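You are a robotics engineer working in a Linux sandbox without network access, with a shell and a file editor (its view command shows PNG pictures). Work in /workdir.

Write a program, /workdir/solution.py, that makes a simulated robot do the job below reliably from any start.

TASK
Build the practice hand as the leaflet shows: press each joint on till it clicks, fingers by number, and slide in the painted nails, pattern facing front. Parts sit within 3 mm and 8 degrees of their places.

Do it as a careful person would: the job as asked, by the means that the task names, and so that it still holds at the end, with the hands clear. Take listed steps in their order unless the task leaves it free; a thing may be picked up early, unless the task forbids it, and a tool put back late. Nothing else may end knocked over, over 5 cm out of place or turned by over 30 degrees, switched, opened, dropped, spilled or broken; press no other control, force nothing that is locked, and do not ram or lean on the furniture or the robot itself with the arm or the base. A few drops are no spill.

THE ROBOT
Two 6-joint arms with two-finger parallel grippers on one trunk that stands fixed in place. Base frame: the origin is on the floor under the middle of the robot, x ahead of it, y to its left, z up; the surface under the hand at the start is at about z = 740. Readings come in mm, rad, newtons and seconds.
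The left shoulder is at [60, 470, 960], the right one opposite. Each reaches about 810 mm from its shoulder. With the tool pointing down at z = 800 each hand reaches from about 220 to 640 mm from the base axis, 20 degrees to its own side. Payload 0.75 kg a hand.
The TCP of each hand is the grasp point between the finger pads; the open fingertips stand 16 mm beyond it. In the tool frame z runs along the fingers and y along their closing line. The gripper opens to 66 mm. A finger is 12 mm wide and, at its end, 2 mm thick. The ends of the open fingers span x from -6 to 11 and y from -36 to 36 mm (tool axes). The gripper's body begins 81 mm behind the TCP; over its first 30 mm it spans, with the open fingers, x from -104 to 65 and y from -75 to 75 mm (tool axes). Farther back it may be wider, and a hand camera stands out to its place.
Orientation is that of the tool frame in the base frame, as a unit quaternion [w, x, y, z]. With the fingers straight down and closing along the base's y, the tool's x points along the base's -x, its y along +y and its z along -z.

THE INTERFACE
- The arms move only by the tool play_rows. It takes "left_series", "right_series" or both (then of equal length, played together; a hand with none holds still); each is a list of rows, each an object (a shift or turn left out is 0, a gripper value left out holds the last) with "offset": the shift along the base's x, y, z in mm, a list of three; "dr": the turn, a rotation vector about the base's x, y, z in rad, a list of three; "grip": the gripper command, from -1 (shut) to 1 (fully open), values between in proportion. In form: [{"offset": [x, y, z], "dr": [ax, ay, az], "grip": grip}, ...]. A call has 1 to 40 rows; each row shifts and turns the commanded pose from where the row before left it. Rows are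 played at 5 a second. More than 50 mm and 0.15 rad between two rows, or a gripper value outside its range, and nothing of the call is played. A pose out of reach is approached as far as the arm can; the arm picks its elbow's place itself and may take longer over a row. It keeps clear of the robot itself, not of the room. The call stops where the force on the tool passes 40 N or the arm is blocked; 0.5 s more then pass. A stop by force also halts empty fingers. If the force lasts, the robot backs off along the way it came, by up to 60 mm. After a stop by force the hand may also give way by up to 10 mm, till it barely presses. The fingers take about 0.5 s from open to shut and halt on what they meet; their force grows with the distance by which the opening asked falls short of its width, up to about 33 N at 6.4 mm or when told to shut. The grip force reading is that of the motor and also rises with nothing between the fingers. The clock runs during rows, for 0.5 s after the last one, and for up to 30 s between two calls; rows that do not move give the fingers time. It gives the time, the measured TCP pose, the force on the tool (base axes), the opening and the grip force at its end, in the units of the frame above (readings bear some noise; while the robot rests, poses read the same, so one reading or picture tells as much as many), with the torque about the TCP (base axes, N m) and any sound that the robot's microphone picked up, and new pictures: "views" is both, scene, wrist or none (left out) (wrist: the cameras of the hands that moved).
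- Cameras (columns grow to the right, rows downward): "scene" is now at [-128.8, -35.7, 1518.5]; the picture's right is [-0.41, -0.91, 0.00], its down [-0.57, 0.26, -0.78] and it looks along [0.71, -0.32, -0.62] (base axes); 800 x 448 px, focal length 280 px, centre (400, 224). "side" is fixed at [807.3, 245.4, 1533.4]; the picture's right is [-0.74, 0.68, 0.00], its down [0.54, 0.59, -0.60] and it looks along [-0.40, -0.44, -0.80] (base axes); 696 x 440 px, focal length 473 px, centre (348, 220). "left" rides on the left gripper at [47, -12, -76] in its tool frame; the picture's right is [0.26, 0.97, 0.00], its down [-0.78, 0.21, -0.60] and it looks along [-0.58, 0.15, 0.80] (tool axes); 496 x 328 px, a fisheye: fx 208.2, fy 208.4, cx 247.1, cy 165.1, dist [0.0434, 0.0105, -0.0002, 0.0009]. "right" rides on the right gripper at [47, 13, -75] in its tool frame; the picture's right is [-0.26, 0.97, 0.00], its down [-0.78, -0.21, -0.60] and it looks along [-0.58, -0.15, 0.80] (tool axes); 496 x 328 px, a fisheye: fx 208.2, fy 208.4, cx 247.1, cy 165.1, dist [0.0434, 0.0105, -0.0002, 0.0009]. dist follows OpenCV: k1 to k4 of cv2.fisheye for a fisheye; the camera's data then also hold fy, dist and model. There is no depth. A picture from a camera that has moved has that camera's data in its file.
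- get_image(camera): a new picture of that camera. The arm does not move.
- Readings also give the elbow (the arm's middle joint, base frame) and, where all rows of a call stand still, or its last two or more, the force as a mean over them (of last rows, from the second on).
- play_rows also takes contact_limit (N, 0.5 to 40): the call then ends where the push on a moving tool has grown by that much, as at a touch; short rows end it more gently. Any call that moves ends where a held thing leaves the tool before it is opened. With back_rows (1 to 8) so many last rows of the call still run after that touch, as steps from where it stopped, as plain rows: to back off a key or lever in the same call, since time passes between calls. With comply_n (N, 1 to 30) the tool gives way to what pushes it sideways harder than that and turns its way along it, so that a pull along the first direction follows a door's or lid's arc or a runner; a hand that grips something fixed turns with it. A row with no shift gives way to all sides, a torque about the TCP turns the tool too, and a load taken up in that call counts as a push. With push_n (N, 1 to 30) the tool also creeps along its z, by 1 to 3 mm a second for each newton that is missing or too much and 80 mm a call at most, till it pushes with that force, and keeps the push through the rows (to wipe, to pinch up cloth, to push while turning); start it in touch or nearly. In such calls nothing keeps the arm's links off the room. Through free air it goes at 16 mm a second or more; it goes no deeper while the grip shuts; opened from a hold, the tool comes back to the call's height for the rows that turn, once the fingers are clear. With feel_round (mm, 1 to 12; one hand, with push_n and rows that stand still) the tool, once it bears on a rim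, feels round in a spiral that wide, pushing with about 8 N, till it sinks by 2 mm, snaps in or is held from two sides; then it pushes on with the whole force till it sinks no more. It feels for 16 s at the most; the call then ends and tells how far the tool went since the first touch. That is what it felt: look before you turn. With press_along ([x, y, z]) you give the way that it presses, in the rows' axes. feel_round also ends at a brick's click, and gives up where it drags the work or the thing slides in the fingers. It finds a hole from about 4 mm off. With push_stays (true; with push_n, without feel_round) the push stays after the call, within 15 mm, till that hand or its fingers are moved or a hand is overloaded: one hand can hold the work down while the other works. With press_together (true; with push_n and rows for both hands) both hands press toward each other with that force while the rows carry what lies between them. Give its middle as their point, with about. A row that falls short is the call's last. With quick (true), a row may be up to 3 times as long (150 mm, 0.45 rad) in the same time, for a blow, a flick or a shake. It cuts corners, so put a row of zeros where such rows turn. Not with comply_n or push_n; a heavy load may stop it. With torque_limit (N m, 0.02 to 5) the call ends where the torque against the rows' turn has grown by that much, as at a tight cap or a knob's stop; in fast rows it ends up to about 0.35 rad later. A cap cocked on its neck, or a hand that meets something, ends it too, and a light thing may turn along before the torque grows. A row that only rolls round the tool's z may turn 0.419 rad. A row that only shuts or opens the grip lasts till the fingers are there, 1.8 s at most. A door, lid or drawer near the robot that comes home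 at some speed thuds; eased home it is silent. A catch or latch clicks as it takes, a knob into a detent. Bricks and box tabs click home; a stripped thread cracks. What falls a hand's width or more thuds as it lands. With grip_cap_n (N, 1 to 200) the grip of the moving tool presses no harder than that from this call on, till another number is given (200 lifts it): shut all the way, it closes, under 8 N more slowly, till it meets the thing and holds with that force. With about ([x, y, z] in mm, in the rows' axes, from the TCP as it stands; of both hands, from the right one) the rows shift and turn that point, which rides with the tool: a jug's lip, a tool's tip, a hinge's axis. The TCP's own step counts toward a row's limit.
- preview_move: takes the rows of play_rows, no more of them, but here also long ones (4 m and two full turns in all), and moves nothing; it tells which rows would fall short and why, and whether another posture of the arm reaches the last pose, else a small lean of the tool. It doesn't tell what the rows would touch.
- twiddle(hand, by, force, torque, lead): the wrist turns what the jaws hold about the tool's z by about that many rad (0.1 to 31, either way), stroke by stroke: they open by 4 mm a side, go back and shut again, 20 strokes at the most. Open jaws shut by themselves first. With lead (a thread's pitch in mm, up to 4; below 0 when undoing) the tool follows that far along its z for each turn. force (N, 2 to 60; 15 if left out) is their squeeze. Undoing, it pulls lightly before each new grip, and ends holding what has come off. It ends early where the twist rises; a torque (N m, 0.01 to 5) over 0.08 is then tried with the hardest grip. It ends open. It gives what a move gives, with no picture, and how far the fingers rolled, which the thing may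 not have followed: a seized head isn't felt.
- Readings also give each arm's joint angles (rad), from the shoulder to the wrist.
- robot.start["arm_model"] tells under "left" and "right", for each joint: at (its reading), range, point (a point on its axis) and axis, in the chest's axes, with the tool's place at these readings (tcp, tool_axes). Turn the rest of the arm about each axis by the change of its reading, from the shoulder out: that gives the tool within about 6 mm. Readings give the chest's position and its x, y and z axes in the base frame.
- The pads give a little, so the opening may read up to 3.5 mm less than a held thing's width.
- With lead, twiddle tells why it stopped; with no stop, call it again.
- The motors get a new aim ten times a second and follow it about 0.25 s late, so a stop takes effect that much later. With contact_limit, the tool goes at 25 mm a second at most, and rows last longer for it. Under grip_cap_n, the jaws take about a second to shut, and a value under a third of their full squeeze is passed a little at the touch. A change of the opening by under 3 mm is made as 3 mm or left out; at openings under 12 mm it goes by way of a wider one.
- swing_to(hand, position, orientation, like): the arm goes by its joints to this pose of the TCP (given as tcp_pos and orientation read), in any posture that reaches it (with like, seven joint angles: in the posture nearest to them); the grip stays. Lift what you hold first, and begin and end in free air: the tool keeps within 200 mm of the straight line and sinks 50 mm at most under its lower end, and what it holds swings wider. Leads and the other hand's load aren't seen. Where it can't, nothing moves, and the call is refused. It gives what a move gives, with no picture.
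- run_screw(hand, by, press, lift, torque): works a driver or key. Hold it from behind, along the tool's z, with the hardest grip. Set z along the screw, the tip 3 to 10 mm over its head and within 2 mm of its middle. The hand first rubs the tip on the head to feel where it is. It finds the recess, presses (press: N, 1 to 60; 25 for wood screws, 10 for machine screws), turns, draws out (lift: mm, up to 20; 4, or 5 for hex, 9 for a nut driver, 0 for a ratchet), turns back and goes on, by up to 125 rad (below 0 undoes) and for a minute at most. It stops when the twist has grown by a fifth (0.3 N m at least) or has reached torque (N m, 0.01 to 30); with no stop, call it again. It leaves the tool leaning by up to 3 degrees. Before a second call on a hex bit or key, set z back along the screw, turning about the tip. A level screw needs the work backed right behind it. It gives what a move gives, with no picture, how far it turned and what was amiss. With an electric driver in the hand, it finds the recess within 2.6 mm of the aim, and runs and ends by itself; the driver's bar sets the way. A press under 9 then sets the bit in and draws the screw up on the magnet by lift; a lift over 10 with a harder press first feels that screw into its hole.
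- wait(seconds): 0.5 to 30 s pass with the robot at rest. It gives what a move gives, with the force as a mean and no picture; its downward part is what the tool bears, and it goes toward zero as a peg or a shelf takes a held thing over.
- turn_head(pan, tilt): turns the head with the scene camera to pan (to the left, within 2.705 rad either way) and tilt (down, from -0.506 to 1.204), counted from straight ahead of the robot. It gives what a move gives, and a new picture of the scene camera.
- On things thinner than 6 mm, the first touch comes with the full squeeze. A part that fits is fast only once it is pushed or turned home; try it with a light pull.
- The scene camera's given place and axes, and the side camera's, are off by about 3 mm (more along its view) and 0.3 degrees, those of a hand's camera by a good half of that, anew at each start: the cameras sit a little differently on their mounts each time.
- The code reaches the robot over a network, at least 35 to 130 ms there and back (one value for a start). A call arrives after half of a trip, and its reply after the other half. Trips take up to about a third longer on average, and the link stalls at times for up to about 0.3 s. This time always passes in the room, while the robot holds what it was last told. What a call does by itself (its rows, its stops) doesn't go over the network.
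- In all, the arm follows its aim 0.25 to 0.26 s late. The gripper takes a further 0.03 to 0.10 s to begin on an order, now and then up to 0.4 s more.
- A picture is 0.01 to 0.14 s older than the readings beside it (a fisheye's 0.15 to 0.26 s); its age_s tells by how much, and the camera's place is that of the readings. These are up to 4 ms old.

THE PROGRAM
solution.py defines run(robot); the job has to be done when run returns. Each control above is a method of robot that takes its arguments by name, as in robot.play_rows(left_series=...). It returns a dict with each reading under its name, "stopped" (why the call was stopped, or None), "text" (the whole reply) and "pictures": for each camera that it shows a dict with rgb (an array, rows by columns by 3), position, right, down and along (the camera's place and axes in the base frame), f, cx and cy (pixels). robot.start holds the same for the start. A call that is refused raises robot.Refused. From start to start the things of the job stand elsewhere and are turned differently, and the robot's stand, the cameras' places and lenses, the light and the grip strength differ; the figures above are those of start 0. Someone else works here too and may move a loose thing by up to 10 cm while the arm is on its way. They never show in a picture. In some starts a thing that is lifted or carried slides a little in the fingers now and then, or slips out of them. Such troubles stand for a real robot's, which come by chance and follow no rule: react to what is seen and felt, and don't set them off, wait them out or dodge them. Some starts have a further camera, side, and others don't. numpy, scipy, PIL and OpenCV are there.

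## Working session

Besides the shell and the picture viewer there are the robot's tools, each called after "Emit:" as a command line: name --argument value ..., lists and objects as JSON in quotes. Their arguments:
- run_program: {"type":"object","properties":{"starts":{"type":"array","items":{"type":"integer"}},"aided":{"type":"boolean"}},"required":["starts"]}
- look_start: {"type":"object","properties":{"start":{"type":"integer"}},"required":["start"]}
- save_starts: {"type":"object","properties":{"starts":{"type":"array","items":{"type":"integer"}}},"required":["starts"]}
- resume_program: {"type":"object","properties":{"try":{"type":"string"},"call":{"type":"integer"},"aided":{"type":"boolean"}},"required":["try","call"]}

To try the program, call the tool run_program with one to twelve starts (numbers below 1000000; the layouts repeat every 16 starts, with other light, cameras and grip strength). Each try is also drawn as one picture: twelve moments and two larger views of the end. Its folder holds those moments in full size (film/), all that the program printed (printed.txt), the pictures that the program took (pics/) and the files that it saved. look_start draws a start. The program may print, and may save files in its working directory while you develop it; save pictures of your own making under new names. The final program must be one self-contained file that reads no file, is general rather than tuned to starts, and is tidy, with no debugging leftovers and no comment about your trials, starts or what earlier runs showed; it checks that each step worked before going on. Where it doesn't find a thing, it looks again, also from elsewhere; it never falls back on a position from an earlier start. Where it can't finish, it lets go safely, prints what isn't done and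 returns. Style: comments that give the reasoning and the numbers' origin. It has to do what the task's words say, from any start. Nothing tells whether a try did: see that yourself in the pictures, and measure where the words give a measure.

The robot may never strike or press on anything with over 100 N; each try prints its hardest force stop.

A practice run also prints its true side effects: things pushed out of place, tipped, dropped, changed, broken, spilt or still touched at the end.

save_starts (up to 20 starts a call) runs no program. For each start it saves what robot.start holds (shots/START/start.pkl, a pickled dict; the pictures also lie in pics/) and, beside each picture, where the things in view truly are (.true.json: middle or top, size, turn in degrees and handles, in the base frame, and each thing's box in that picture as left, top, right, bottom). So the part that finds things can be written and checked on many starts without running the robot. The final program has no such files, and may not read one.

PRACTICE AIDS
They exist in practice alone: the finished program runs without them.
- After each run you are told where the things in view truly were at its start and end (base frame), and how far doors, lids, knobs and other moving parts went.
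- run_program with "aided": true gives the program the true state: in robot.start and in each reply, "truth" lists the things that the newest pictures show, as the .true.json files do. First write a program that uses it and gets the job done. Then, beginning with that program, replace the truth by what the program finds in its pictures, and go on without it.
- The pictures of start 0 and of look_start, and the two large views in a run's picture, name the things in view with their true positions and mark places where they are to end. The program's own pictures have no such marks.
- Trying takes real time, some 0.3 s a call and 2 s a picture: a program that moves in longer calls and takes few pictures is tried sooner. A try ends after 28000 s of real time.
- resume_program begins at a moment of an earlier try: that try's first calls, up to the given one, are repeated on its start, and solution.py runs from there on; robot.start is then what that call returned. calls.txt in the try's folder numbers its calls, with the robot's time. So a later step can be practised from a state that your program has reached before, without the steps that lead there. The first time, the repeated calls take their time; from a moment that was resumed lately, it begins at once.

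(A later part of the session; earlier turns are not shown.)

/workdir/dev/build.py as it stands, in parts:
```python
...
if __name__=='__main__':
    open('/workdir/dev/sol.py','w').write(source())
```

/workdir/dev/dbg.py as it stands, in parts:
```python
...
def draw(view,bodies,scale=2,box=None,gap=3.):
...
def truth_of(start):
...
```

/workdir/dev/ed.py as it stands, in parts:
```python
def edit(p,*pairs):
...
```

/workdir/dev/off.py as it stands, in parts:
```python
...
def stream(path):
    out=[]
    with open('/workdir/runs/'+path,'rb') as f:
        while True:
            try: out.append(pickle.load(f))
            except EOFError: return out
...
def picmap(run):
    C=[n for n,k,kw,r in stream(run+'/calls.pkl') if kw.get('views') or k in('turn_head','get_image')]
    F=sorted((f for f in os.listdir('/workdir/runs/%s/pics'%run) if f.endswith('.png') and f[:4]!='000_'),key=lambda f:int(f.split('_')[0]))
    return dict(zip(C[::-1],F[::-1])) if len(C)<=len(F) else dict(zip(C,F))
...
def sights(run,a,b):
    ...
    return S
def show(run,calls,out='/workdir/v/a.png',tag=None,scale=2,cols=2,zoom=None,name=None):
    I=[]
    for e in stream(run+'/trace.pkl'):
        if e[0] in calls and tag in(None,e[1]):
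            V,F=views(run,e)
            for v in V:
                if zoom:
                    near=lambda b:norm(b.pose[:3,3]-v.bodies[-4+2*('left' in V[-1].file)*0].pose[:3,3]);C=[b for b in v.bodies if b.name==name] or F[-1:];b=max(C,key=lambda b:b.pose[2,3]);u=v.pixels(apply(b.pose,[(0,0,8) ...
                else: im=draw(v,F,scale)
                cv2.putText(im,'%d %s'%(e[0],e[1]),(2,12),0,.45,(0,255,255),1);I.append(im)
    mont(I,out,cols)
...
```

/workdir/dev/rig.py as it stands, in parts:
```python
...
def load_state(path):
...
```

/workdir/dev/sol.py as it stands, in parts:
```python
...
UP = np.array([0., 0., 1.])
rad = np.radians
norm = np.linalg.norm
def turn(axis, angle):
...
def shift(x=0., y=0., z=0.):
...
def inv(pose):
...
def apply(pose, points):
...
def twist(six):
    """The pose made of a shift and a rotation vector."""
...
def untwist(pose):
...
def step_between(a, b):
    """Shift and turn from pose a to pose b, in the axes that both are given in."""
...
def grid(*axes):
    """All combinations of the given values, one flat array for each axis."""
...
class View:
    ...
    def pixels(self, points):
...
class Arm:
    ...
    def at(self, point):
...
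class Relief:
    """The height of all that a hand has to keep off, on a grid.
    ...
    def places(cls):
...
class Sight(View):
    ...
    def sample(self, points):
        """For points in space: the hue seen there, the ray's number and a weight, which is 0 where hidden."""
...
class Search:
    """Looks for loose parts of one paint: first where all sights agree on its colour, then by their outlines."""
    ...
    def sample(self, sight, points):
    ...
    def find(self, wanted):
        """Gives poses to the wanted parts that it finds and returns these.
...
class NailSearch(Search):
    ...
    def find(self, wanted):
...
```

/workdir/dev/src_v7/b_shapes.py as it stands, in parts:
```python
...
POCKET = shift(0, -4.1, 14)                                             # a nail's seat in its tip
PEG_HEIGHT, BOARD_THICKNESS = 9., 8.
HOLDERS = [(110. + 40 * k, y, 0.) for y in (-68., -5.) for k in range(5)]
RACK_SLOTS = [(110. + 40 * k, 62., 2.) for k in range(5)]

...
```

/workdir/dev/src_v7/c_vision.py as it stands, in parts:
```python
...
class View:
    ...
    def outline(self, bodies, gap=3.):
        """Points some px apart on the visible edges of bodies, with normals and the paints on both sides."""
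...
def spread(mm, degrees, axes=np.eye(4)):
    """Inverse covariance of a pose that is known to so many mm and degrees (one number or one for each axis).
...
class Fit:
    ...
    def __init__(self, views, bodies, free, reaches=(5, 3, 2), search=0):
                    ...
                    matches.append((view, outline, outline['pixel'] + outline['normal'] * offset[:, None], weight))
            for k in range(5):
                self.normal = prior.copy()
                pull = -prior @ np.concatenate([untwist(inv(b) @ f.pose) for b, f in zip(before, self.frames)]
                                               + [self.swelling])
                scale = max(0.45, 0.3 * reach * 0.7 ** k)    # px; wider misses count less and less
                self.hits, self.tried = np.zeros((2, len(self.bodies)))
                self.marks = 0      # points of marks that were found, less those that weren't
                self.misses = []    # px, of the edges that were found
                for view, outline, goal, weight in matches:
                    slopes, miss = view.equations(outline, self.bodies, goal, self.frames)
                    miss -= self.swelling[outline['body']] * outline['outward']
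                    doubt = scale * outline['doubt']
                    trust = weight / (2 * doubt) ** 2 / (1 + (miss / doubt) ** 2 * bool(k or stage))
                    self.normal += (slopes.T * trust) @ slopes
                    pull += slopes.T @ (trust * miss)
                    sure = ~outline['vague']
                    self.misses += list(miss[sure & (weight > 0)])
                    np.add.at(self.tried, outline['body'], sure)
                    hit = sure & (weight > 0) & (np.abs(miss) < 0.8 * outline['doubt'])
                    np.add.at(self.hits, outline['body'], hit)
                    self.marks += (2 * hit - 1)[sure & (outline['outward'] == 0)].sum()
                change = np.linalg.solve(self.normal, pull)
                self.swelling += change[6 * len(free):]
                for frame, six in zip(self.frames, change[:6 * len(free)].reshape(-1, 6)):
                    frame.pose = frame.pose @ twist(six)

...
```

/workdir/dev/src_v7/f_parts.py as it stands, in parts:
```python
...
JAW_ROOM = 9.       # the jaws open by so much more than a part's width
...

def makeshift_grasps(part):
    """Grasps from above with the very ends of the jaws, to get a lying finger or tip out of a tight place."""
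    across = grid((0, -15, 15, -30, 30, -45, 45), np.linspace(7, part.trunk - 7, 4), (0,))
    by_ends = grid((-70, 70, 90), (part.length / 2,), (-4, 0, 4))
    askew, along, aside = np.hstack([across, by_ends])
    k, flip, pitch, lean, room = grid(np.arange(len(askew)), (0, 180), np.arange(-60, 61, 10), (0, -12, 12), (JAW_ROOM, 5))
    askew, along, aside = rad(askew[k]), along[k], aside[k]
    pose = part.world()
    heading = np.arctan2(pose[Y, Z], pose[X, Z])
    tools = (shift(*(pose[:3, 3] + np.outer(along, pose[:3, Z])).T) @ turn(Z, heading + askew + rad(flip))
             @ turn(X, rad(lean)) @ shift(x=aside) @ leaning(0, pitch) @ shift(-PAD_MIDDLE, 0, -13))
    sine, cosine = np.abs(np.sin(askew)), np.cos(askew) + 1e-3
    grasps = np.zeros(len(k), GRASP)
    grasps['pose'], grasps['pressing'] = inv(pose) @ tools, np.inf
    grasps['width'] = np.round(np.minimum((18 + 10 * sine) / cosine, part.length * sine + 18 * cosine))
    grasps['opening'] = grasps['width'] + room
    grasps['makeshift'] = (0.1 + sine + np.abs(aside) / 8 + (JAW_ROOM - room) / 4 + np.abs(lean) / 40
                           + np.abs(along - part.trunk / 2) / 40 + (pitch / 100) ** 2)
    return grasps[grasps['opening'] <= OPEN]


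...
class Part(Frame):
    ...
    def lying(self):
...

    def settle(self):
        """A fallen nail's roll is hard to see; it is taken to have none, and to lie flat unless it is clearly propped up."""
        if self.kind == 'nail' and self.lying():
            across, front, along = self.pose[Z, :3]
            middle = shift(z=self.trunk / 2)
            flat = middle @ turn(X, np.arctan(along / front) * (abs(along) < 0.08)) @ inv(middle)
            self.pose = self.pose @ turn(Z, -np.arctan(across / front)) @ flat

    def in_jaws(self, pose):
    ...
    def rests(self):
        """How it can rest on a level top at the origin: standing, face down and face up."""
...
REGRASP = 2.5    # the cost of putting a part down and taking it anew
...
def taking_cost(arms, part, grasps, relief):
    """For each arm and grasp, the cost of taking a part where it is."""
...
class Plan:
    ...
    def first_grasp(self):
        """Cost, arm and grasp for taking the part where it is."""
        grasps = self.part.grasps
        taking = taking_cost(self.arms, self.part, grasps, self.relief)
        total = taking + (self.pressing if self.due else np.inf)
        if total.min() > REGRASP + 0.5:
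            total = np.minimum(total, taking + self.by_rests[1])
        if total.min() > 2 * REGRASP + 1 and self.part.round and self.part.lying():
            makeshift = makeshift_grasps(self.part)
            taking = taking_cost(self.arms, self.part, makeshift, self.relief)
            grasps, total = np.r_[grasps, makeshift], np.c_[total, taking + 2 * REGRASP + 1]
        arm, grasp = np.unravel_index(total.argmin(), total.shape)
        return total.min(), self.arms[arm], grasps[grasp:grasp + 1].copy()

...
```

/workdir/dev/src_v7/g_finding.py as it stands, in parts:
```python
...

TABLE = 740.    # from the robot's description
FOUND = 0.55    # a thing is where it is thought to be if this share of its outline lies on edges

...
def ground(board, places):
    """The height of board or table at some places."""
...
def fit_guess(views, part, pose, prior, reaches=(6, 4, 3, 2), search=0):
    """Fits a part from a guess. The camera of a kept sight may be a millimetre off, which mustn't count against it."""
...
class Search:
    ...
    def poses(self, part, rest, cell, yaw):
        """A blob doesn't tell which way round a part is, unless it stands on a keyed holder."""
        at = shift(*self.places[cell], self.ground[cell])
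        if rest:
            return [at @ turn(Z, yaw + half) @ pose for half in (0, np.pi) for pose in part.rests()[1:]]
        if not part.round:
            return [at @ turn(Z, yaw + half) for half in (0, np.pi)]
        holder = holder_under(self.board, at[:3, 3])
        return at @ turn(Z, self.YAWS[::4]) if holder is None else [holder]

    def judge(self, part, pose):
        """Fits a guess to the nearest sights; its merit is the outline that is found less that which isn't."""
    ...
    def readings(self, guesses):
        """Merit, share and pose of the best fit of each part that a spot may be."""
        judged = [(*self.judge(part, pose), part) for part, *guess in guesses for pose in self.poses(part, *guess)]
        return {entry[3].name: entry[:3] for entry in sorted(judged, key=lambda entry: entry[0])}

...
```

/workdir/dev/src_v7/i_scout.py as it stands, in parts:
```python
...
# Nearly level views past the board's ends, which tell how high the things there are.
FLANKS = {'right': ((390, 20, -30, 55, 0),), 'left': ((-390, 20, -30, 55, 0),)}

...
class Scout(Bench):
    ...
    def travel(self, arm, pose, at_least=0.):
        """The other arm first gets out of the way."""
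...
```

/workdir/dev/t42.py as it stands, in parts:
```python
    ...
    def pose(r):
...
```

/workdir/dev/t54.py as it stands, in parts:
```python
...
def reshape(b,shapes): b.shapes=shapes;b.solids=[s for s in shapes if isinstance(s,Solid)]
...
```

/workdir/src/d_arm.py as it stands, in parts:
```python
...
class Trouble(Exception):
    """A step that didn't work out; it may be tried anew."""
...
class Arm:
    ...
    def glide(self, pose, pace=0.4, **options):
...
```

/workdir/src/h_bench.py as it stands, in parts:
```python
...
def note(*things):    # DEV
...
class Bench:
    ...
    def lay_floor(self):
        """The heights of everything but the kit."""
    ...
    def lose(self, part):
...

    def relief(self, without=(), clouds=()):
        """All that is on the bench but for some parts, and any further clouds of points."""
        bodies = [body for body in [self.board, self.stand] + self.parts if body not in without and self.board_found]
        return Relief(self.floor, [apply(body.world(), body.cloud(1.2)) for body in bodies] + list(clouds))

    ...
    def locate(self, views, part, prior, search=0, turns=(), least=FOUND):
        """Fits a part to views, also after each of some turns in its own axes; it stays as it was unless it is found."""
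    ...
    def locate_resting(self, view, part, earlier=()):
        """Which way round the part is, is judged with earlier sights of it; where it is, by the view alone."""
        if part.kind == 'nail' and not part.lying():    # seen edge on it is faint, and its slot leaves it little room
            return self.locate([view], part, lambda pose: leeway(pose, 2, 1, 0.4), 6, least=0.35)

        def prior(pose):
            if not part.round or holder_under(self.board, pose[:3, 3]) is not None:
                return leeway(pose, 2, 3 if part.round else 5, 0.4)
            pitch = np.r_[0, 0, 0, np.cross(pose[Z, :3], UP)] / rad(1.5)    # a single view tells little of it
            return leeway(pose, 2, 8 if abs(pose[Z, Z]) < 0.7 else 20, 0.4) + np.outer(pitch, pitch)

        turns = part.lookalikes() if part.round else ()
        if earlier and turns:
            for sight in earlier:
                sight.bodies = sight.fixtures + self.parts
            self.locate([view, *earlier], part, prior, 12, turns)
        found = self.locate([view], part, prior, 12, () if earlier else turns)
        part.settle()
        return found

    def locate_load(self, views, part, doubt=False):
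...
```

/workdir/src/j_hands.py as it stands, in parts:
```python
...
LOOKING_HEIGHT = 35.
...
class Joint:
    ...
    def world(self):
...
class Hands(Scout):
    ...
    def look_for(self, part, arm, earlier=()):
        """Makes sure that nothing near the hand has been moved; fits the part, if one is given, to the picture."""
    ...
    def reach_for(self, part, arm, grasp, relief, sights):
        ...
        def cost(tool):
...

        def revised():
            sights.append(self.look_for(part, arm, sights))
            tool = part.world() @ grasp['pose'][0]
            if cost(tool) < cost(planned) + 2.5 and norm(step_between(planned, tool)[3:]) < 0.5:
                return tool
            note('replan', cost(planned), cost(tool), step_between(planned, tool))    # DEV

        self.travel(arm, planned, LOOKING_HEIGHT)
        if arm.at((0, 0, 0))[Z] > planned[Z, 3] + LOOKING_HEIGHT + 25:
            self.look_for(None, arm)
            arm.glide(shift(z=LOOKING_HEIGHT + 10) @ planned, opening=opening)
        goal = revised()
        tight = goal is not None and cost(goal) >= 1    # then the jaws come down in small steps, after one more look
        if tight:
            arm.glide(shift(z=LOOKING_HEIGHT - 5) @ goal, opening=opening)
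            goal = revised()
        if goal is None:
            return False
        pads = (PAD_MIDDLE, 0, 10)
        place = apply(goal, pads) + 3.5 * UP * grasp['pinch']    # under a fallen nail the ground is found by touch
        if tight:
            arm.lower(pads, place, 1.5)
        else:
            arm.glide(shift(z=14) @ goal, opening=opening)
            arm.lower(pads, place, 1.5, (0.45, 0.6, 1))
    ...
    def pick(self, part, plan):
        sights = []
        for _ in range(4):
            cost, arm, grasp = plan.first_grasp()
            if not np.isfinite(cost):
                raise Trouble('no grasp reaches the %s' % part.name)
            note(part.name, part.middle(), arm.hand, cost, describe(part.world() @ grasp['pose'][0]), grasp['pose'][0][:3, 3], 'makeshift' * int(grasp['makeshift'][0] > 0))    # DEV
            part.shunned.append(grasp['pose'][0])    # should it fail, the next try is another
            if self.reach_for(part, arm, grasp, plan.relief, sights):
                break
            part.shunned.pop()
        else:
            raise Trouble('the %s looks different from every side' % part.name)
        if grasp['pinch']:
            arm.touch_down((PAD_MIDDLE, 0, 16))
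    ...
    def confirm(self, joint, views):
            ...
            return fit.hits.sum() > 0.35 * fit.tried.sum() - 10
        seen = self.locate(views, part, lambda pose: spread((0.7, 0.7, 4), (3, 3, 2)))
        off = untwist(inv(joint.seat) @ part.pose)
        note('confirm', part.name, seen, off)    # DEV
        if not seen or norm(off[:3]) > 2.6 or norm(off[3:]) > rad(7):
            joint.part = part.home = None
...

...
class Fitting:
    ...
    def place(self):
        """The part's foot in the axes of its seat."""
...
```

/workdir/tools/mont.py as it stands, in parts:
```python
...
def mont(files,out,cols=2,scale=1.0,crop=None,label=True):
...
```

```bash
cd /workdir; cp -r src dev/src_v8; cat > /tmp/e1.py <<'E'
import sys;sys.path.insert(0,'/workdir/dev')
from ed import edit
edit('src/c_vision.py',
"""                self.misses = []    # px, of the edges that were found
""","""                self.misses = []    # px, of the edges that were found
                self.matched = []   # for each point, faint edges included, whether it lies on its edge
""",
"""                    np.add.at(self.tried, outline['body'], sure)
                    hit = sure & (weight > 0) & (np.abs(miss) < 0.8 * outline['doubt'])
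                    np.add.at(self.hits, outline['body'], hit)
""","""                    hit = (weight > 0) & (np.abs(miss) < 0.8 * outline['doubt'])
                    self.matched += list(hit)
                    np.add.at(self.tried, outline['body'], sure)
                    np.add.at(self.hits, outline['body'], sure & hit)
""")
edit('src/j_hands.py',
"""        seen = self.locate(views, part, lambda pose: spread((0.7, 0.7, 4), (3, 3, 2)))
        off = untwist(inv(joint.seat) @ part.pose)
        note('confirm', part.name, seen, off)    # DEV
""","""        fit = fit_guess(views, part, part.pose, spread((0.7, 0.7, 4), (3, 3, 2)))
        seen = sum(fit.matched) > FOUND * len(fit.matched) - 2    # most of the grey nail's edges are faint
        off = untwist(inv(joint.seat) @ part.pose)
        note('confirm', part.name, seen, off, '%d/%d' % (sum(fit.matched), len(fit.matched)))    # DEV
""",
"""        def revised():
            sights.append(self.look_for(part, arm, sights))
            tool = part.world() @ grasp['pose'][0]
""","""        def revised():
            before = part.world()
            sights.append(self.look_for(part, arm, sights))
            roll = untwist(inv(before) @ part.world())[5]
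            if part.round and part.lying() and (abs(roll) < 0.45 or grasp['makeshift']):    # the jaws stay level
                grasp['pose'] = turn(Z, -roll) @ grasp['pose']
            tool = part.world() @ grasp['pose'][0]
""",
"""        self.travel(arm, planned, LOOKING_HEIGHT)
        if arm.at((0, 0, 0))[Z] > planned[Z, 3] + LOOKING_HEIGHT + 25:
            self.look_for(None, arm)
            arm.glide(shift(z=LOOKING_HEIGHT + 10) @ planned, opening=opening)
        goal = revised()
        tight = goal is not None and cost(goal) >= 1    # then the jaws come down in small steps, after one more look
        if tight:
            arm.glide(shift(z=LOOKING_HEIGHT - 5) @ goal, opening=opening)
            goal = revised()
""","""        goal, off = planned, step_between(arm.tool.pose, shift(z=LOOKING_HEIGHT) @ planned)
        just_seen = sights and norm(off[:3]) < 25 and norm(off[3:]) < 0.3    # from here; another look would only add noise
        if not just_seen:
            self.travel(arm, planned, LOOKING_HEIGHT)
            if arm.at((0, 0, 0))[Z] > planned[Z, 3] + LOOKING_HEIGHT + 25:
                self.look_for(None, arm)
                arm.glide(shift(z=LOOKING_HEIGHT + 10) @ planned, opening=opening)
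            goal = revised()
        tight = goal is not None and cost(goal) >= 1    # then the jaws come down in small steps, after one more look
        if tight:
            arm.glide(shift(z=LOOKING_HEIGHT - 5) @ goal, opening=opening)
            goal = goal if just_seen else revised()
""",
"""                raise Trouble('no grasp reaches the %s' % part.name)
""","""                self.doubt_clutter(part)
                raise Trouble('no grasp reaches the %s' % part.name)
""")
edit('src/h_bench.py',
"""    def relief(self, without=(), clouds=()):
""","""    def doubt_clutter(self, part):
        \"\"\"The clutter's heights err upward by up to 20 mm; near a part that they bar, they are cut down a little.\"\"\"
        near = norm(Relief.places() - part.middle()[:2], axis=1).reshape(Relief.SIZE) < 150
        self.clutter = np.maximum(self.clutter - 5 * near * (part.losses < 4), TABLE)
        self.lay_floor()
        self.lose(part)

    def relief(self, without=(), clouds=()):
""",
"""        part.settle()
        return found
""","""        part.settle(ground(self.board, part.middle()[None, :2])[0])
        return found
""")
edit('src/f_parts.py',
'''    def settle(self):
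        """A fallen nail's roll is hard to see; it is taken to have none, and to lie flat unless it is clearly propped up."""
        if self.kind == 'nail' and self.lying():
            across, front, along = self.pose[Z, :3]
            middle = shift(z=self.trunk / 2)
            flat = middle @ turn(X, np.arctan(along / front) * (abs(along) < 0.08)) @ inv(middle)
            self.pose = self.pose @ turn(Z, -np.arctan(across / front)) @ flat
''','''    def settle(self, floor=TABLE):
        """A small part lies flat on the floor unless it is clearly propped up; a nail's roll is too hard to see."""
        if not self.lying() or self.kind in ('cuff', 'palm'):
            return
        if not self.round:
            self.pose = self.pose @ turn(Z, -np.arctan(self.pose[Z, X] / self.pose[Z, Y]))
        middle, axis = self.middle(), self.pose[:3, Z]
        flat = twist(np.r_[0, 0, 0, np.cross(UP, axis) * axis[Z] * (abs(axis[Z]) < 0.08)])
        raised = max(middle[Z], floor + self.rests()[1][Z, 3]) if self.round else middle[Z]
        self.pose = shift(*middle[:2], raised) @ flat @ shift(*-middle) @ self.pose
''',
'''def makeshift_grasps(part):
    """Grasps from above with the very ends of the jaws, to get a lying finger or tip out of a tight place."""
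    across = grid((0, -15, 15, -30, 30, -45, 45), np.linspace(7, part.trunk - 7, 4), (0,))
    by_ends = grid((-70, 70, 90), (part.length / 2,), (-4, 0, 4))
    askew, along, aside = np.hstack([across, by_ends])
    k, flip, pitch, lean, room = grid(np.arange(len(askew)), (0, 180), np.arange(-60, 61, 10), (0, -12, 12), (JAW_ROOM, 5))
''','''def makeshift_grasps(part, stride=2):
    """Grasps from above with the very ends of the jaws, to get a lying finger or tip out of a tight place."""
    across = grid((0, -15, 15, -30, 30, -45, 45), np.linspace(7, part.trunk - 7, 4), (0,))
    by_ends = grid((90, 80, 70, 60, -70, -60, -80)[:5 if stride > 1 else None:stride], (part.length / 2,), (-4, 0, 4))
    askew, along, aside = np.hstack([across, by_ends])
    k, flip, pitch, lean, room = grid(np.arange(len(askew)), (0, 180), np.arange(-60, 61, 5 * stride),
                                      (-12, -6, 0, 6, 12)[::stride] + (-17, 17) * (stride == 1), (JAW_ROOM, 5))
''')
edit('src/f_parts.py',
'''def makeshift_grasps(part, stride=2):''','''def makeshift_grasps(part, fine=False):''',
'''    by_ends = grid((90, 80, 70, 60, -70, -60, -80)[:5 if stride > 1 else None:stride], (part.length / 2,), (-4, 0, 4))
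''','''    by_ends = grid((-70, 70, 90) + (-80, -60, 60, 80) * fine, (part.length / 2,), (-4, 0, 4))
''',
'''np.arange(-60, 61, 5 * stride),
                                      (-12, -6, 0, 6, 12)[::stride] + (-17, 17) * (stride == 1), (JAW_ROOM, 5))
''','''np.arange(-60, 61, 5 if fine else 10),
                                      (0, -12, 12) + (-17, -6, 6, 17) * fine, (JAW_ROOM, 5))
''',
'''        if total.min() > 2 * REGRASP + 1 and self.part.round and self.part.lying():
            makeshift = makeshift_grasps(self.part)
            taking = taking_cost(self.arms, self.part, makeshift, self.relief)
            grasps, total = np.r_[grasps, makeshift], np.c_[total, taking + 2 * REGRASP + 1]
''','''        for fine in (False, True):
            if total.min() > 2 * REGRASP + 1 + 3 * fine and self.part.round and self.part.lying():
                makeshift = makeshift_grasps(self.part, fine)
                taking = taking_cost(self.arms, self.part, makeshift, self.relief)
                grasps, total = np.r_[grasps, makeshift], np.c_[total, taking + 2 * REGRASP + 1]
''')
edit('src/i_scout.py',"FLANKS = {'right': ((390, 20, -30, 55, 0),),","FLANKS = {'right': ((380, 110, -30, 60, 0), (380, 80, -50, 55, 0)),")
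edit('src/g_finding.py',
"""            return [at @ turn(Z, yaw + half) @ pose for half in (0, np.pi) for pose in part.rests()[1:]]
""","""            rolls = turn(Z, rad(np.arange(0, 360, 90 if part.kind == 'tip' else 180)))    # a tip may lie on its side
            return [at @ turn(Z, yaw + half) @ part.rests()[1] @ roll for half in (0, np.pi) for roll in rolls]
""")
E
python /tmp/e1.py && python dev/build.py && cd dev && python t101.py 058_start58 057_start42 058_start45 057_start41 2>&1 | tail
```

```text
  File "/workdir/dev/dbg.py", line 3, in <module>
    from sol import *
  File "/workdir/dev/sol.py", line 1177, in <module>
    class Part(Frame):
    ...<62 lines>...
            return [middle @ some @ inv(middle) for some in turns]
  File "/workdir/dev/sol.py", line 1204, in Part
    def settle(self, floor=TABLE):
                           ^^^^^
NameError: name 'TABLE' is not defined
```

```bash
cd /workdir; python - <<'E'
import sys;sys.path.insert(0,'/workdir/dev')
from ed import edit
edit('src/g_finding.py',"TABLE = 740.    # from the robot's description\n","")
edit('src/b_shapes.py',"PEG_HEIGHT, BOARD_THICKNESS = 9., 8.\n","PEG_HEIGHT, BOARD_THICKNESS = 9., 8.\nTABLE = 740.                                                            # from the robot's description\n")
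E
python dev/build.py && cd dev && python t101.py 058_start58 057_start42 058_start45 057_start41 2>&1 | tail
```

```text
058_start58 found 10 margins [(37, 'finger 1'), (37, 'tip'), (149, 'tip')] changed [] rolls ['1.0', '1.0', '1.0', '1.0', '-0.5', '1.0', '1.0'] 28s
057_start42 found 10 margins [(144, 'finger 1'), (144, 'tip'), (159, 'tip')] changed [] rolls ['1.0', '1.0', '1.0', '1.0', '1.0', '-0.4', '0.1'] 27s
058_start45 found 10 margins [(33, 'finger 1'), (33, 'tip'), (91, 'tip')] changed [] rolls ['1.0', '1.0', '1.0', '1.0', '1.0'] 26s
057_start41 found 10 margins [(85, 'finger 1'), (85, 'tip'), (87, 'tip')] changed [] rolls ['1.0', '1.0', '1.0', '-1.0', '1.0'] 20s
```

```bash
cd /workdir/dev; cat > t121.py <<'E'
from off import *
run=sys.argv[1]
f=sorted(x for x in os.listdir('/workdir/runs/'+run) if x[0]=='s' and x.endswith('pkl'))[0];s=load_state(run+'/'+f)
S=sights(run,0,s.call)[:16]
W=[p for p in s.parts+s.missing if p.round];K=[p for p in s.parts if not p.round]
X_=Search(S,s.board,s.stand,K,'skin');F=X_.find(W)
for p in F: print(p.name,p.middle(),p.pose[2,:3],p.pose[:3,2])
for t in truth_of(int(run.split('start')[1])):
    if any(k in t['name'] for k in('finger','thumb')): print(t['name'],t['centre'],{k:v for k,v in t.items() if k not in('name','centre','box','handles')})
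pickle.dump([(p.name,p.pose) for p in F],open('/tmp/F.pkl','wb'))
E
python t121.py 058_start58
```

```text
   spot [ 496. -138.] finger 2 215 0.84, finger 5 170 0.78, finger 4 148 0.73, finger 1 147 0.76
   spot [ 578. -214.] tip 212 0.95, finger 1 65 0.62, finger 5 36 0.57
   spot [528.  90.] tip 334 0.90, finger 1 270 0.76, finger 5 189 0.63
   spot [ 524. -240.] tip 224 0.96, finger 1 77 0.62, finger 5 40 0.55
   spot [ 560. -386.] finger 1 46 0.60, tip -39 0.45, finger 4 -70 0.37, finger 2 -92 0.33
   spot [ 708. -342.] tip 95 0.82, finger 5 28 0.51, finger 1 12 0.53, finger 2 5 0.44
   spot [ 456. -272.] finger 1 158 0.83, tip 110 0.72, finger 5 22 0.57
   spot [ 478. -316.] finger 3 346 0.93, finger 4 116 0.73, finger 2 -91 0.45, finger 5 -114 0.40
   spot [ 478. -198.] finger 4 423 0.96, finger 3 139 0.75, finger 2 68 0.74, finger 5 -55 0.46
   spot [ 480. -238.] finger 5 342 0.96, finger 1 229 0.75, tip -114 0.57
finger 2 [ 494.59 -139.2   756.49] [-0.03  1.    0.02] [-0.18 -0.98  0.02]
tip [ 577.75 -211.48  757.11] [-0.03  1.   -0.05] [-0.16  0.99 -0.05]
tip [528.53  88.94 756.38] [ 0.01  1.   -0.07] [ 0.6  -0.8  -0.07]
tip [ 524.47 -238.78  757.13] [-0.07  1.   -0.01] [-0.03  1.   -0.01]
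finger 1 [ 556.91 -379.65  751.04] [ 0.82 -0.52  0.23] [-0.9   0.37  0.23]
tip [ 706.42 -341.1   749.7 ] [0.03 1.   0.03] [0.24 0.97 0.03]
tip [ 451.95 -272.95  756.28] [-0.04  0.99 -0.1 ] [-0.98 -0.19 -0.1 ]
finger 3 [ 478.43 -317.23  774.4 ] [0. 0. 1.] [-0.  0.  1.]
finger 4 [ 478.69 -197.14  771.79] [-0.    0.01  1.  ] [-0.01 -0.    1.  ]
finger 5 [ 478.55 -237.18  765.35] [-0.  0.  1.] [-0. -0.  1.]
practice thumb [447.0, -274.0, 756.0] {'size': [18.0, 17.0, 37.0], 'yaw': -79.0, 'tilt': 91, 'foot_top_z': [747.0, 765.0]}
practice fingertip [524.0, 87.0, 757.0] {'size': [19.0, 17.0, 36.0], 'yaw': 36.0, 'tilt': 91, 'foot_top_z': [748.0, 766.0]}
practice finger [490.0, -144.0, 756.0] {'size': [18.0, 17.0, 53.0], 'yaw': -10.0, 'tilt': 91, 'foot_top_z': [748.0, 765.0]}
practice fingertip [574.0, -212.0, 757.0] {'size': [19.0, 17.0, 36.0], 'yaw': -170.0, 'tilt': 91, 'foot_top_z': [748.0, 766.0]}
practice finger [475.0, -318.0, 779.0] {'size': [18.0, 17.0, 62.0], 'yaw': -90.0, 'tilt': 0, 'foot_top_z': [748.0, 810.0]}
practice fingertip [521.0, -239.0, 757.0] {'size': [19.0, 17.0, 36.0], 'yaw': -179.0, 'tilt': 91, 'foot_top_z': [748.0, 766.0]}
practice finger [475.0, -198.0, 776.0] {'size': [18.0, 17.0, 57.0], 'yaw': -90.0, 'tilt': 0, 'foot_top_z': [748.0, 805.0]}
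practice fingertip [704.0, -342.0, 749.0] {'size': [19.0, 17.0, 36.0], 'yaw': 162.0, 'tilt': 91, 'foot_top_z': [740.0, 758.0]}
practice finger [475.0, -238.0, 770.0] {'size': [18.0, 17.0, 44.0], 'yaw': -90.0, 'tilt': 0, 'foot_top_z': [748.0, 792.0]}
```

```bash
cd /workdir/dev; cat > t122.py <<'E'
from off import *
run='058_start58'
f=sorted(x for x in os.listdir('/workdir/runs/'+run) if x[0]=='s' and x.endswith('pkl'))[0];s=load_state(run+'/'+f)
S=sights(run,0,s.call);I=[]
for v in S:
    P=np.array([[557,-381,750.]]);w=v.sample(P)[2][0]
    if w>0.3:
        u=v.pixels(P)[0];im=draw(v,[],5,(u[0]-32,u[1]-32,u[0]+32,u[1]+32));cv2.putText(im,'%s %.2f'%(v.file[5:],w),(2,12),0,.45,(0,255,255),1);I.append(im)
print(len(I));mont(I[:12],'/workdir/v/a.png',4)
for n,k,kw,r in stream(run+'/calls.pkl')[:120]:
    for t in r.get('truth',[]) or []:
        if abs(t['centre'][0]-557)<15 and abs(t['centre'][1]+381)<15: print(n,t);break
E
python t122.py | head -3; grep -n "found tip\|found finger 1" ../runs/058_start58/notes.txt | head -20
```

```text
9
9 {'name': 'practice fingertip', 'centre': [550.0, -381.0, 749.0], 'size': [19.0, 17.0, 36.0], 'yaw': 78.0, 'tilt': 90, 'foot_top_z': [737.0, 762.0]}
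10 {'name': 'practice fingertip', 'centre': [550.0, -381.0, 749.0], 'size': [19.0, 17.0, 36.0], 'yaw': 78.0, 'tilt': 90, 'foot_top_z': [737.0, 762.0]}
32:[36] found tip [528.5  88.8 756.5] lying
33:[36] found tip [ 577.8 -211.4  757.1] lying
34:[36] found tip [ 524.5 -238.8  757.1] lying
35:[36] found finger 1 [ 557.  -379.7  751. ] lying
36:[36] found tip [ 706.2 -340.9  750. ] lying
37:[36] found tip [ 451.9 -272.9  756.4] lying
241:[312] found finger 1 [ 556.7 -379.6  751.4] lying
289:[380] found tip [ 707.2 -341.5  748.7] lying
290:[380] found tip [ 578.3 -211.3  756.8] lying
291:[380] found tip [528.1  88.  757.5] lying
292:[380] found tip [ 524.7 -238.7  756.8] lying
293:[380] found finger 1 [ 455.2 -272.1  756.4] lying
294:[380] found tip [ 553.2 -379.3  749.3] lying
646:[816] found tip [528.3  88.  757.1] lying
647:[816] found tip [ 556.4 -374.4  749.2] lying
648:[816] found tip [ 706.9 -341.3  749.3] lying
```

View /workdir/v/a.png

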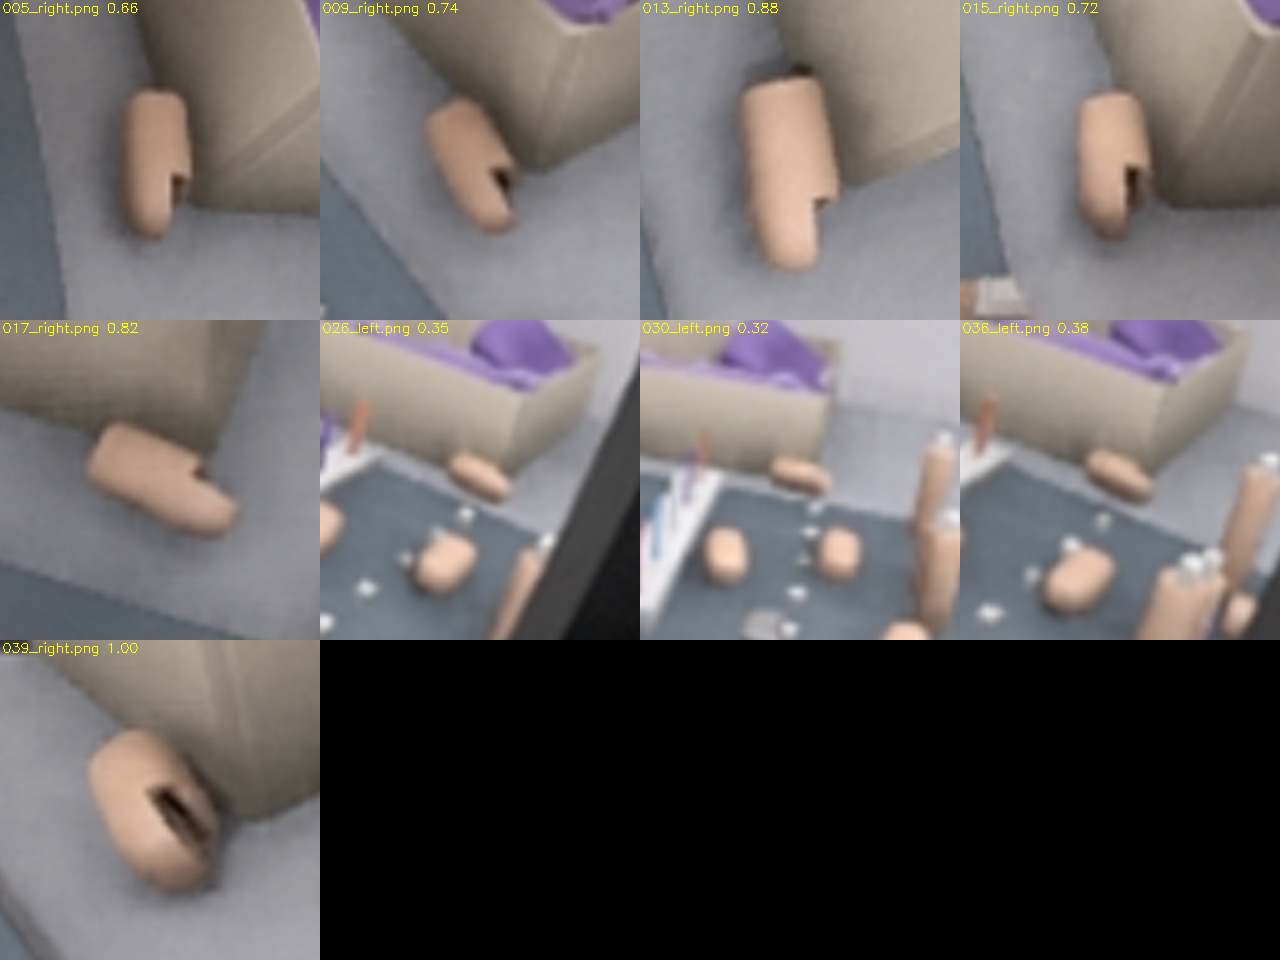

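```bash
cd /workdir; python - <<'E'
import sys;sys.path.insert(0,'/workdir/dev')
from ed import edit
edit('src/g_finding.py',
"""        judged = [(*self.judge(part, pose), part) for part, *guess in guesses for pose in self.poses(part, *guess)]
        return""","""        judged = []
        for _ in range(3):
            judged += [(*self.judge(part, pose), part) for part, *guess in guesses for pose in self.poses(part, *guess)]
            _, share, pose, best = max(judged, key=lambda entry: entry[0])
            if not (0.45 < share < 0.75 and best.round and abs(pose[Z, Z]) < 0.7):
                break
            # Something of a like colour beside it may have drawn the guesses aside; the best fit has come nearer.
            cell = norm(self.places - apply(pose, (0, 0, best.trunk / 2))[:2], axis=1).argmin()
            guesses = [(part, 1, cell, np.arctan2(pose[X, Z], -pose[Y, Z])) for part, rest, *_ in guesses if rest]
        return""")
E
python dev/build.py && cd dev && time python t121.py 058_start58 | head -20
```

```text
   spot [ 496. -138.] finger 2 215 0.84, finger 5 170 0.78, finger 4 148 0.73, finger 1 147 0.76
   spot [ 578. -214.] tip 212 0.95, finger 1 65 0.62, finger 5 36 0.57
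   spot [528.  90.] tip 334 0.90, finger 1 270 0.76, finger 5 189 0.63
   spot [ 524. -240.] tip 224 0.96, finger 1 77 0.62, finger 5 40 0.55
   spot [ 560. -386.] tip 221 0.88, finger 5 55 0.54, finger 1 46 0.60, finger 2 46 0.46
   spot [ 708. -342.] tip 95 0.82, finger 5 28 0.51, finger 1 12 0.53, finger 2 5 0.44
   spot [ 456. -272.] finger 1 158 0.83, tip 110 0.72, finger 5 22 0.57
   spot [ 478. -316.] finger 3 346 0.93, finger 4 116 0.73, finger 2 -91 0.45, finger 5 -114 0.40
   spot [ 478. -198.] finger 4 423 0.96, finger 3 139 0.75, finger 2 68 0.74, finger 5 -55 0.46
   spot [ 480. -238.] finger 5 342 0.96, finger 1 229 0.75, tip -114 0.57
finger 2 [ 494.59 -139.2   756.49] [-0.03  1.    0.02] [-0.18 -0.98  0.02]
tip [ 577.75 -211.48  757.11] [-0.03  1.   -0.05] [-0.16  0.99 -0.05]
tip [528.53  88.94 756.38] [ 0.01  1.   -0.07] [ 0.6  -0.8  -0.07]
tip [ 524.47 -238.78  757.13] [-0.07  1.   -0.01] [-0.03  1.   -0.01]
tip [ 553.05 -379.17  750.5 ] [ 0.9  -0.43  0.07] [-0.97  0.25  0.07]
tip [ 706.42 -341.1   749.7 ] [0.03 1.   0.03] [0.24 0.97 0.03]
finger 1 [ 455.24 -272.31  756.55] [ 0.99  0.11 -0.06] [-0.98 -0.18 -0.06]
finger 3 [ 478.43 -317.23  774.4 ] [0. 0. 1.] [-0.  0.  1.]
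finger 4 [ 478.69 -197.14  771.79] [-0.    0.01  1.  ] [-0.01 -0.    1.  ]
finger 5 [ 478.55 -237.18  765.35] [-0.  0.  1.] [-0. -0.  1.]
real	0m31.626s
user	0m32.858s
sys	0m0.482s
```

```bash
cd /workdir; cat solution.py
```

```text
import sys; sys.path.insert(0,'/workdir/dev')
from rig import go
def run(robot):
    go(robot,most=10)
```

Emit:
run_program --starts '[26,27]' --aided true

```text
start 26: the program ran to its end; ended at 2866 s after 1478 calls; force stops 0; side effects: none; picture: runs/059_start26/film.png
truly, at the start (base frame, mm): wrist cuff middle [482.0, 153.0, 759.0], turned -77.0 degrees; painted nail middle [605.0, -238.0, 769.0], turned -90.0 degrees; painted nail middle [605.0, -318.0, 769.0], turned -90.0 degrees; painted nail middle [605.0, -198.0, 769.0], turned -90.0 degrees; painted nail middle [605.0, -158.0, 769.0], turned -90.0 degrees; painted nail middle [605.0, -278.0, 769.0], turned -90.0 degrees; practice palm middle [588.0, 138.0, 795.0], turned -90.0 degrees; practice thumb middle [447.0, -274.0, 756.0], turned -79.0 degrees; practice fingertip middle [524.0, 87.0, 757.0], turned 36.0 degrees; practice finger middle [490.0, -144.0, 756.0], turned -10.0 degrees; practice fingertip middle [574.0, -212.0, 757.0], turned -170.0 degrees; practice finger middle [475.0, -318.0, 779.0], turned -90.0 degrees; practice fingertip middle [521.0, -239.0, 757.0], turned -179.0 degrees; practice finger middle [475.0, -198.0, 776.0], turned -90.0 degrees; practice fingertip middle [704.0, -342.0, 749.0], turned 162.0 degrees; practice finger middle [475.0, -238.0, 770.0], turned -90.0 degrees
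truly, at the end (base frame, mm): wrist cuff middle [544.0, -46.0, 777.0], turned -90.0 degrees; painted nail middle [539.0, 28.0, 902.0], turned -91.0 degrees; painted nail middle [540.0, -7.0, 951.0], turned -92.0 degrees; painted nail middle [540.0, -33.0, 960.0], turned -91.0 degrees; painted nail middle [541.0, -58.0, 955.0], turned -91.0 degrees; painted nail middle [540.0, -83.0, 942.0], turned -91.0 degrees; practice palm middle [544.0, -30.0, 835.0], turned -89.0 degrees; practice thumb middle [543.0, 28.0, 859.0], turned -88.0 degrees; practice fingertip middle [543.0, 28.0, 887.0], turned -89.0 degrees; practice finger middle [544.0, -7.0, 900.0], turned -88.0 degrees; practice fingertip middle [544.0, -7.0, 936.0], turned -88.0 degrees; practice finger middle [544.0, -33.0, 904.0], turned -91.0 degrees; practice fingertip middle [544.0, -33.0, 945.0], turned -91.0 degrees; practice finger middle [544.0, -58.0, 902.0], turned -90.0 degrees; practice fingertip middle [544.0, -58.0, 940.0], turned -90.0 degrees; practice finger middle [545.0, -84.0, 895.0], turned -90.0 degrees
Trouble: the jaws missed the tip
Trouble: the jaws missed the tip
Trouble: the right hand was stopped: out of reach
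The hand is built.
calls 1478 real 4197 s cpu 179

start 27: the program ran to its end; ended at 2343 s after 1150 calls; force stops 0; side effects: none; picture: runs/059_start27/film.png
truly, at the start (base frame, mm): wrist cuff middle [479.0, 76.0, 759.0], turned -52.0 degrees; painted nail middle [605.0, -238.0, 769.0], turned -90.0 degrees; painted nail middle [605.0, -318.0, 769.0], turned -90.0 degrees; painted nail middle [605.0, -198.0, 769.0], turned -90.0 degrees; painted nail middle [605.0, -158.0, 769.0], turned -90.0 degrees; painted nail middle [605.0, -278.0, 769.0], turned -90.0 degrees; practice palm middle [588.0, 138.0, 795.0], turned -90.0 degrees; practice thumb middle [429.0, -290.0, 749.0], turned 178.0 degrees; practice fingertip middle [558.0, -173.0, 757.0], turned -139.0 degrees; practice finger middle [473.0, -143.0, 756.0], turned -116.0 degrees; practice fingertip middle [562.0, -257.0, 757.0], turned 33.0 degrees; practice finger middle [475.0, -318.0, 779.0], turned -90.0 degrees; practice fingertip middle [565.0, 48.0, 757.0], turned -12.0 degrees; practice finger middle [475.0, -198.0, 776.0], turned -90.0 degrees; practice fingertip middle [600.0, -378.0, 749.0], turned 92.0 degrees; practice finger middle [475.0, -238.0, 770.0], turned -90.0 degrees
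truly, at the end (base frame, mm): wrist cuff middle [544.0, -48.0, 777.0], turned -89.0 degrees; painted nail middle [539.0, 25.0, 902.0], turned -88.0 degrees; painted nail middle [539.0, -10.0, 951.0], turned -90.0 degrees; painted nail middle [540.0, -36.0, 960.0], turned -90.0 degrees; painted nail middle [541.0, -61.0, 955.0], turned -88.0 degrees; painted nail middle [540.0, -87.0, 942.0], turned -91.0 degrees; practice palm middle [544.0, -33.0, 835.0], turned -89.0 degrees; practice thumb middle [543.0, 25.0, 859.0], turned -90.0 degrees; practice fingertip middle [543.0, 25.0, 887.0], turned -88.0 degrees; practice finger middle [543.0, -10.0, 900.0], turned -90.0 degrees; practice fingertip middle [543.0, -10.0, 936.0], turned -89.0 degrees; practice finger middle [544.0, -36.0, 904.0], turned -89.0 degrees; practice fingertip middle [544.0, -36.0, 945.0], turned -90.0 degrees; practice finger middle [544.0, -61.0, 902.0], turned -90.0 degrees; practice fingertip middle [544.0, -61.0, 940.0], turned -88.0 degrees; practice finger middle [544.0, -86.0, 895.0], turned -90.0 degrees
Trouble: the tip is not where it was
The hand is built.
calls 1150 real 3410 s cpu 148
```

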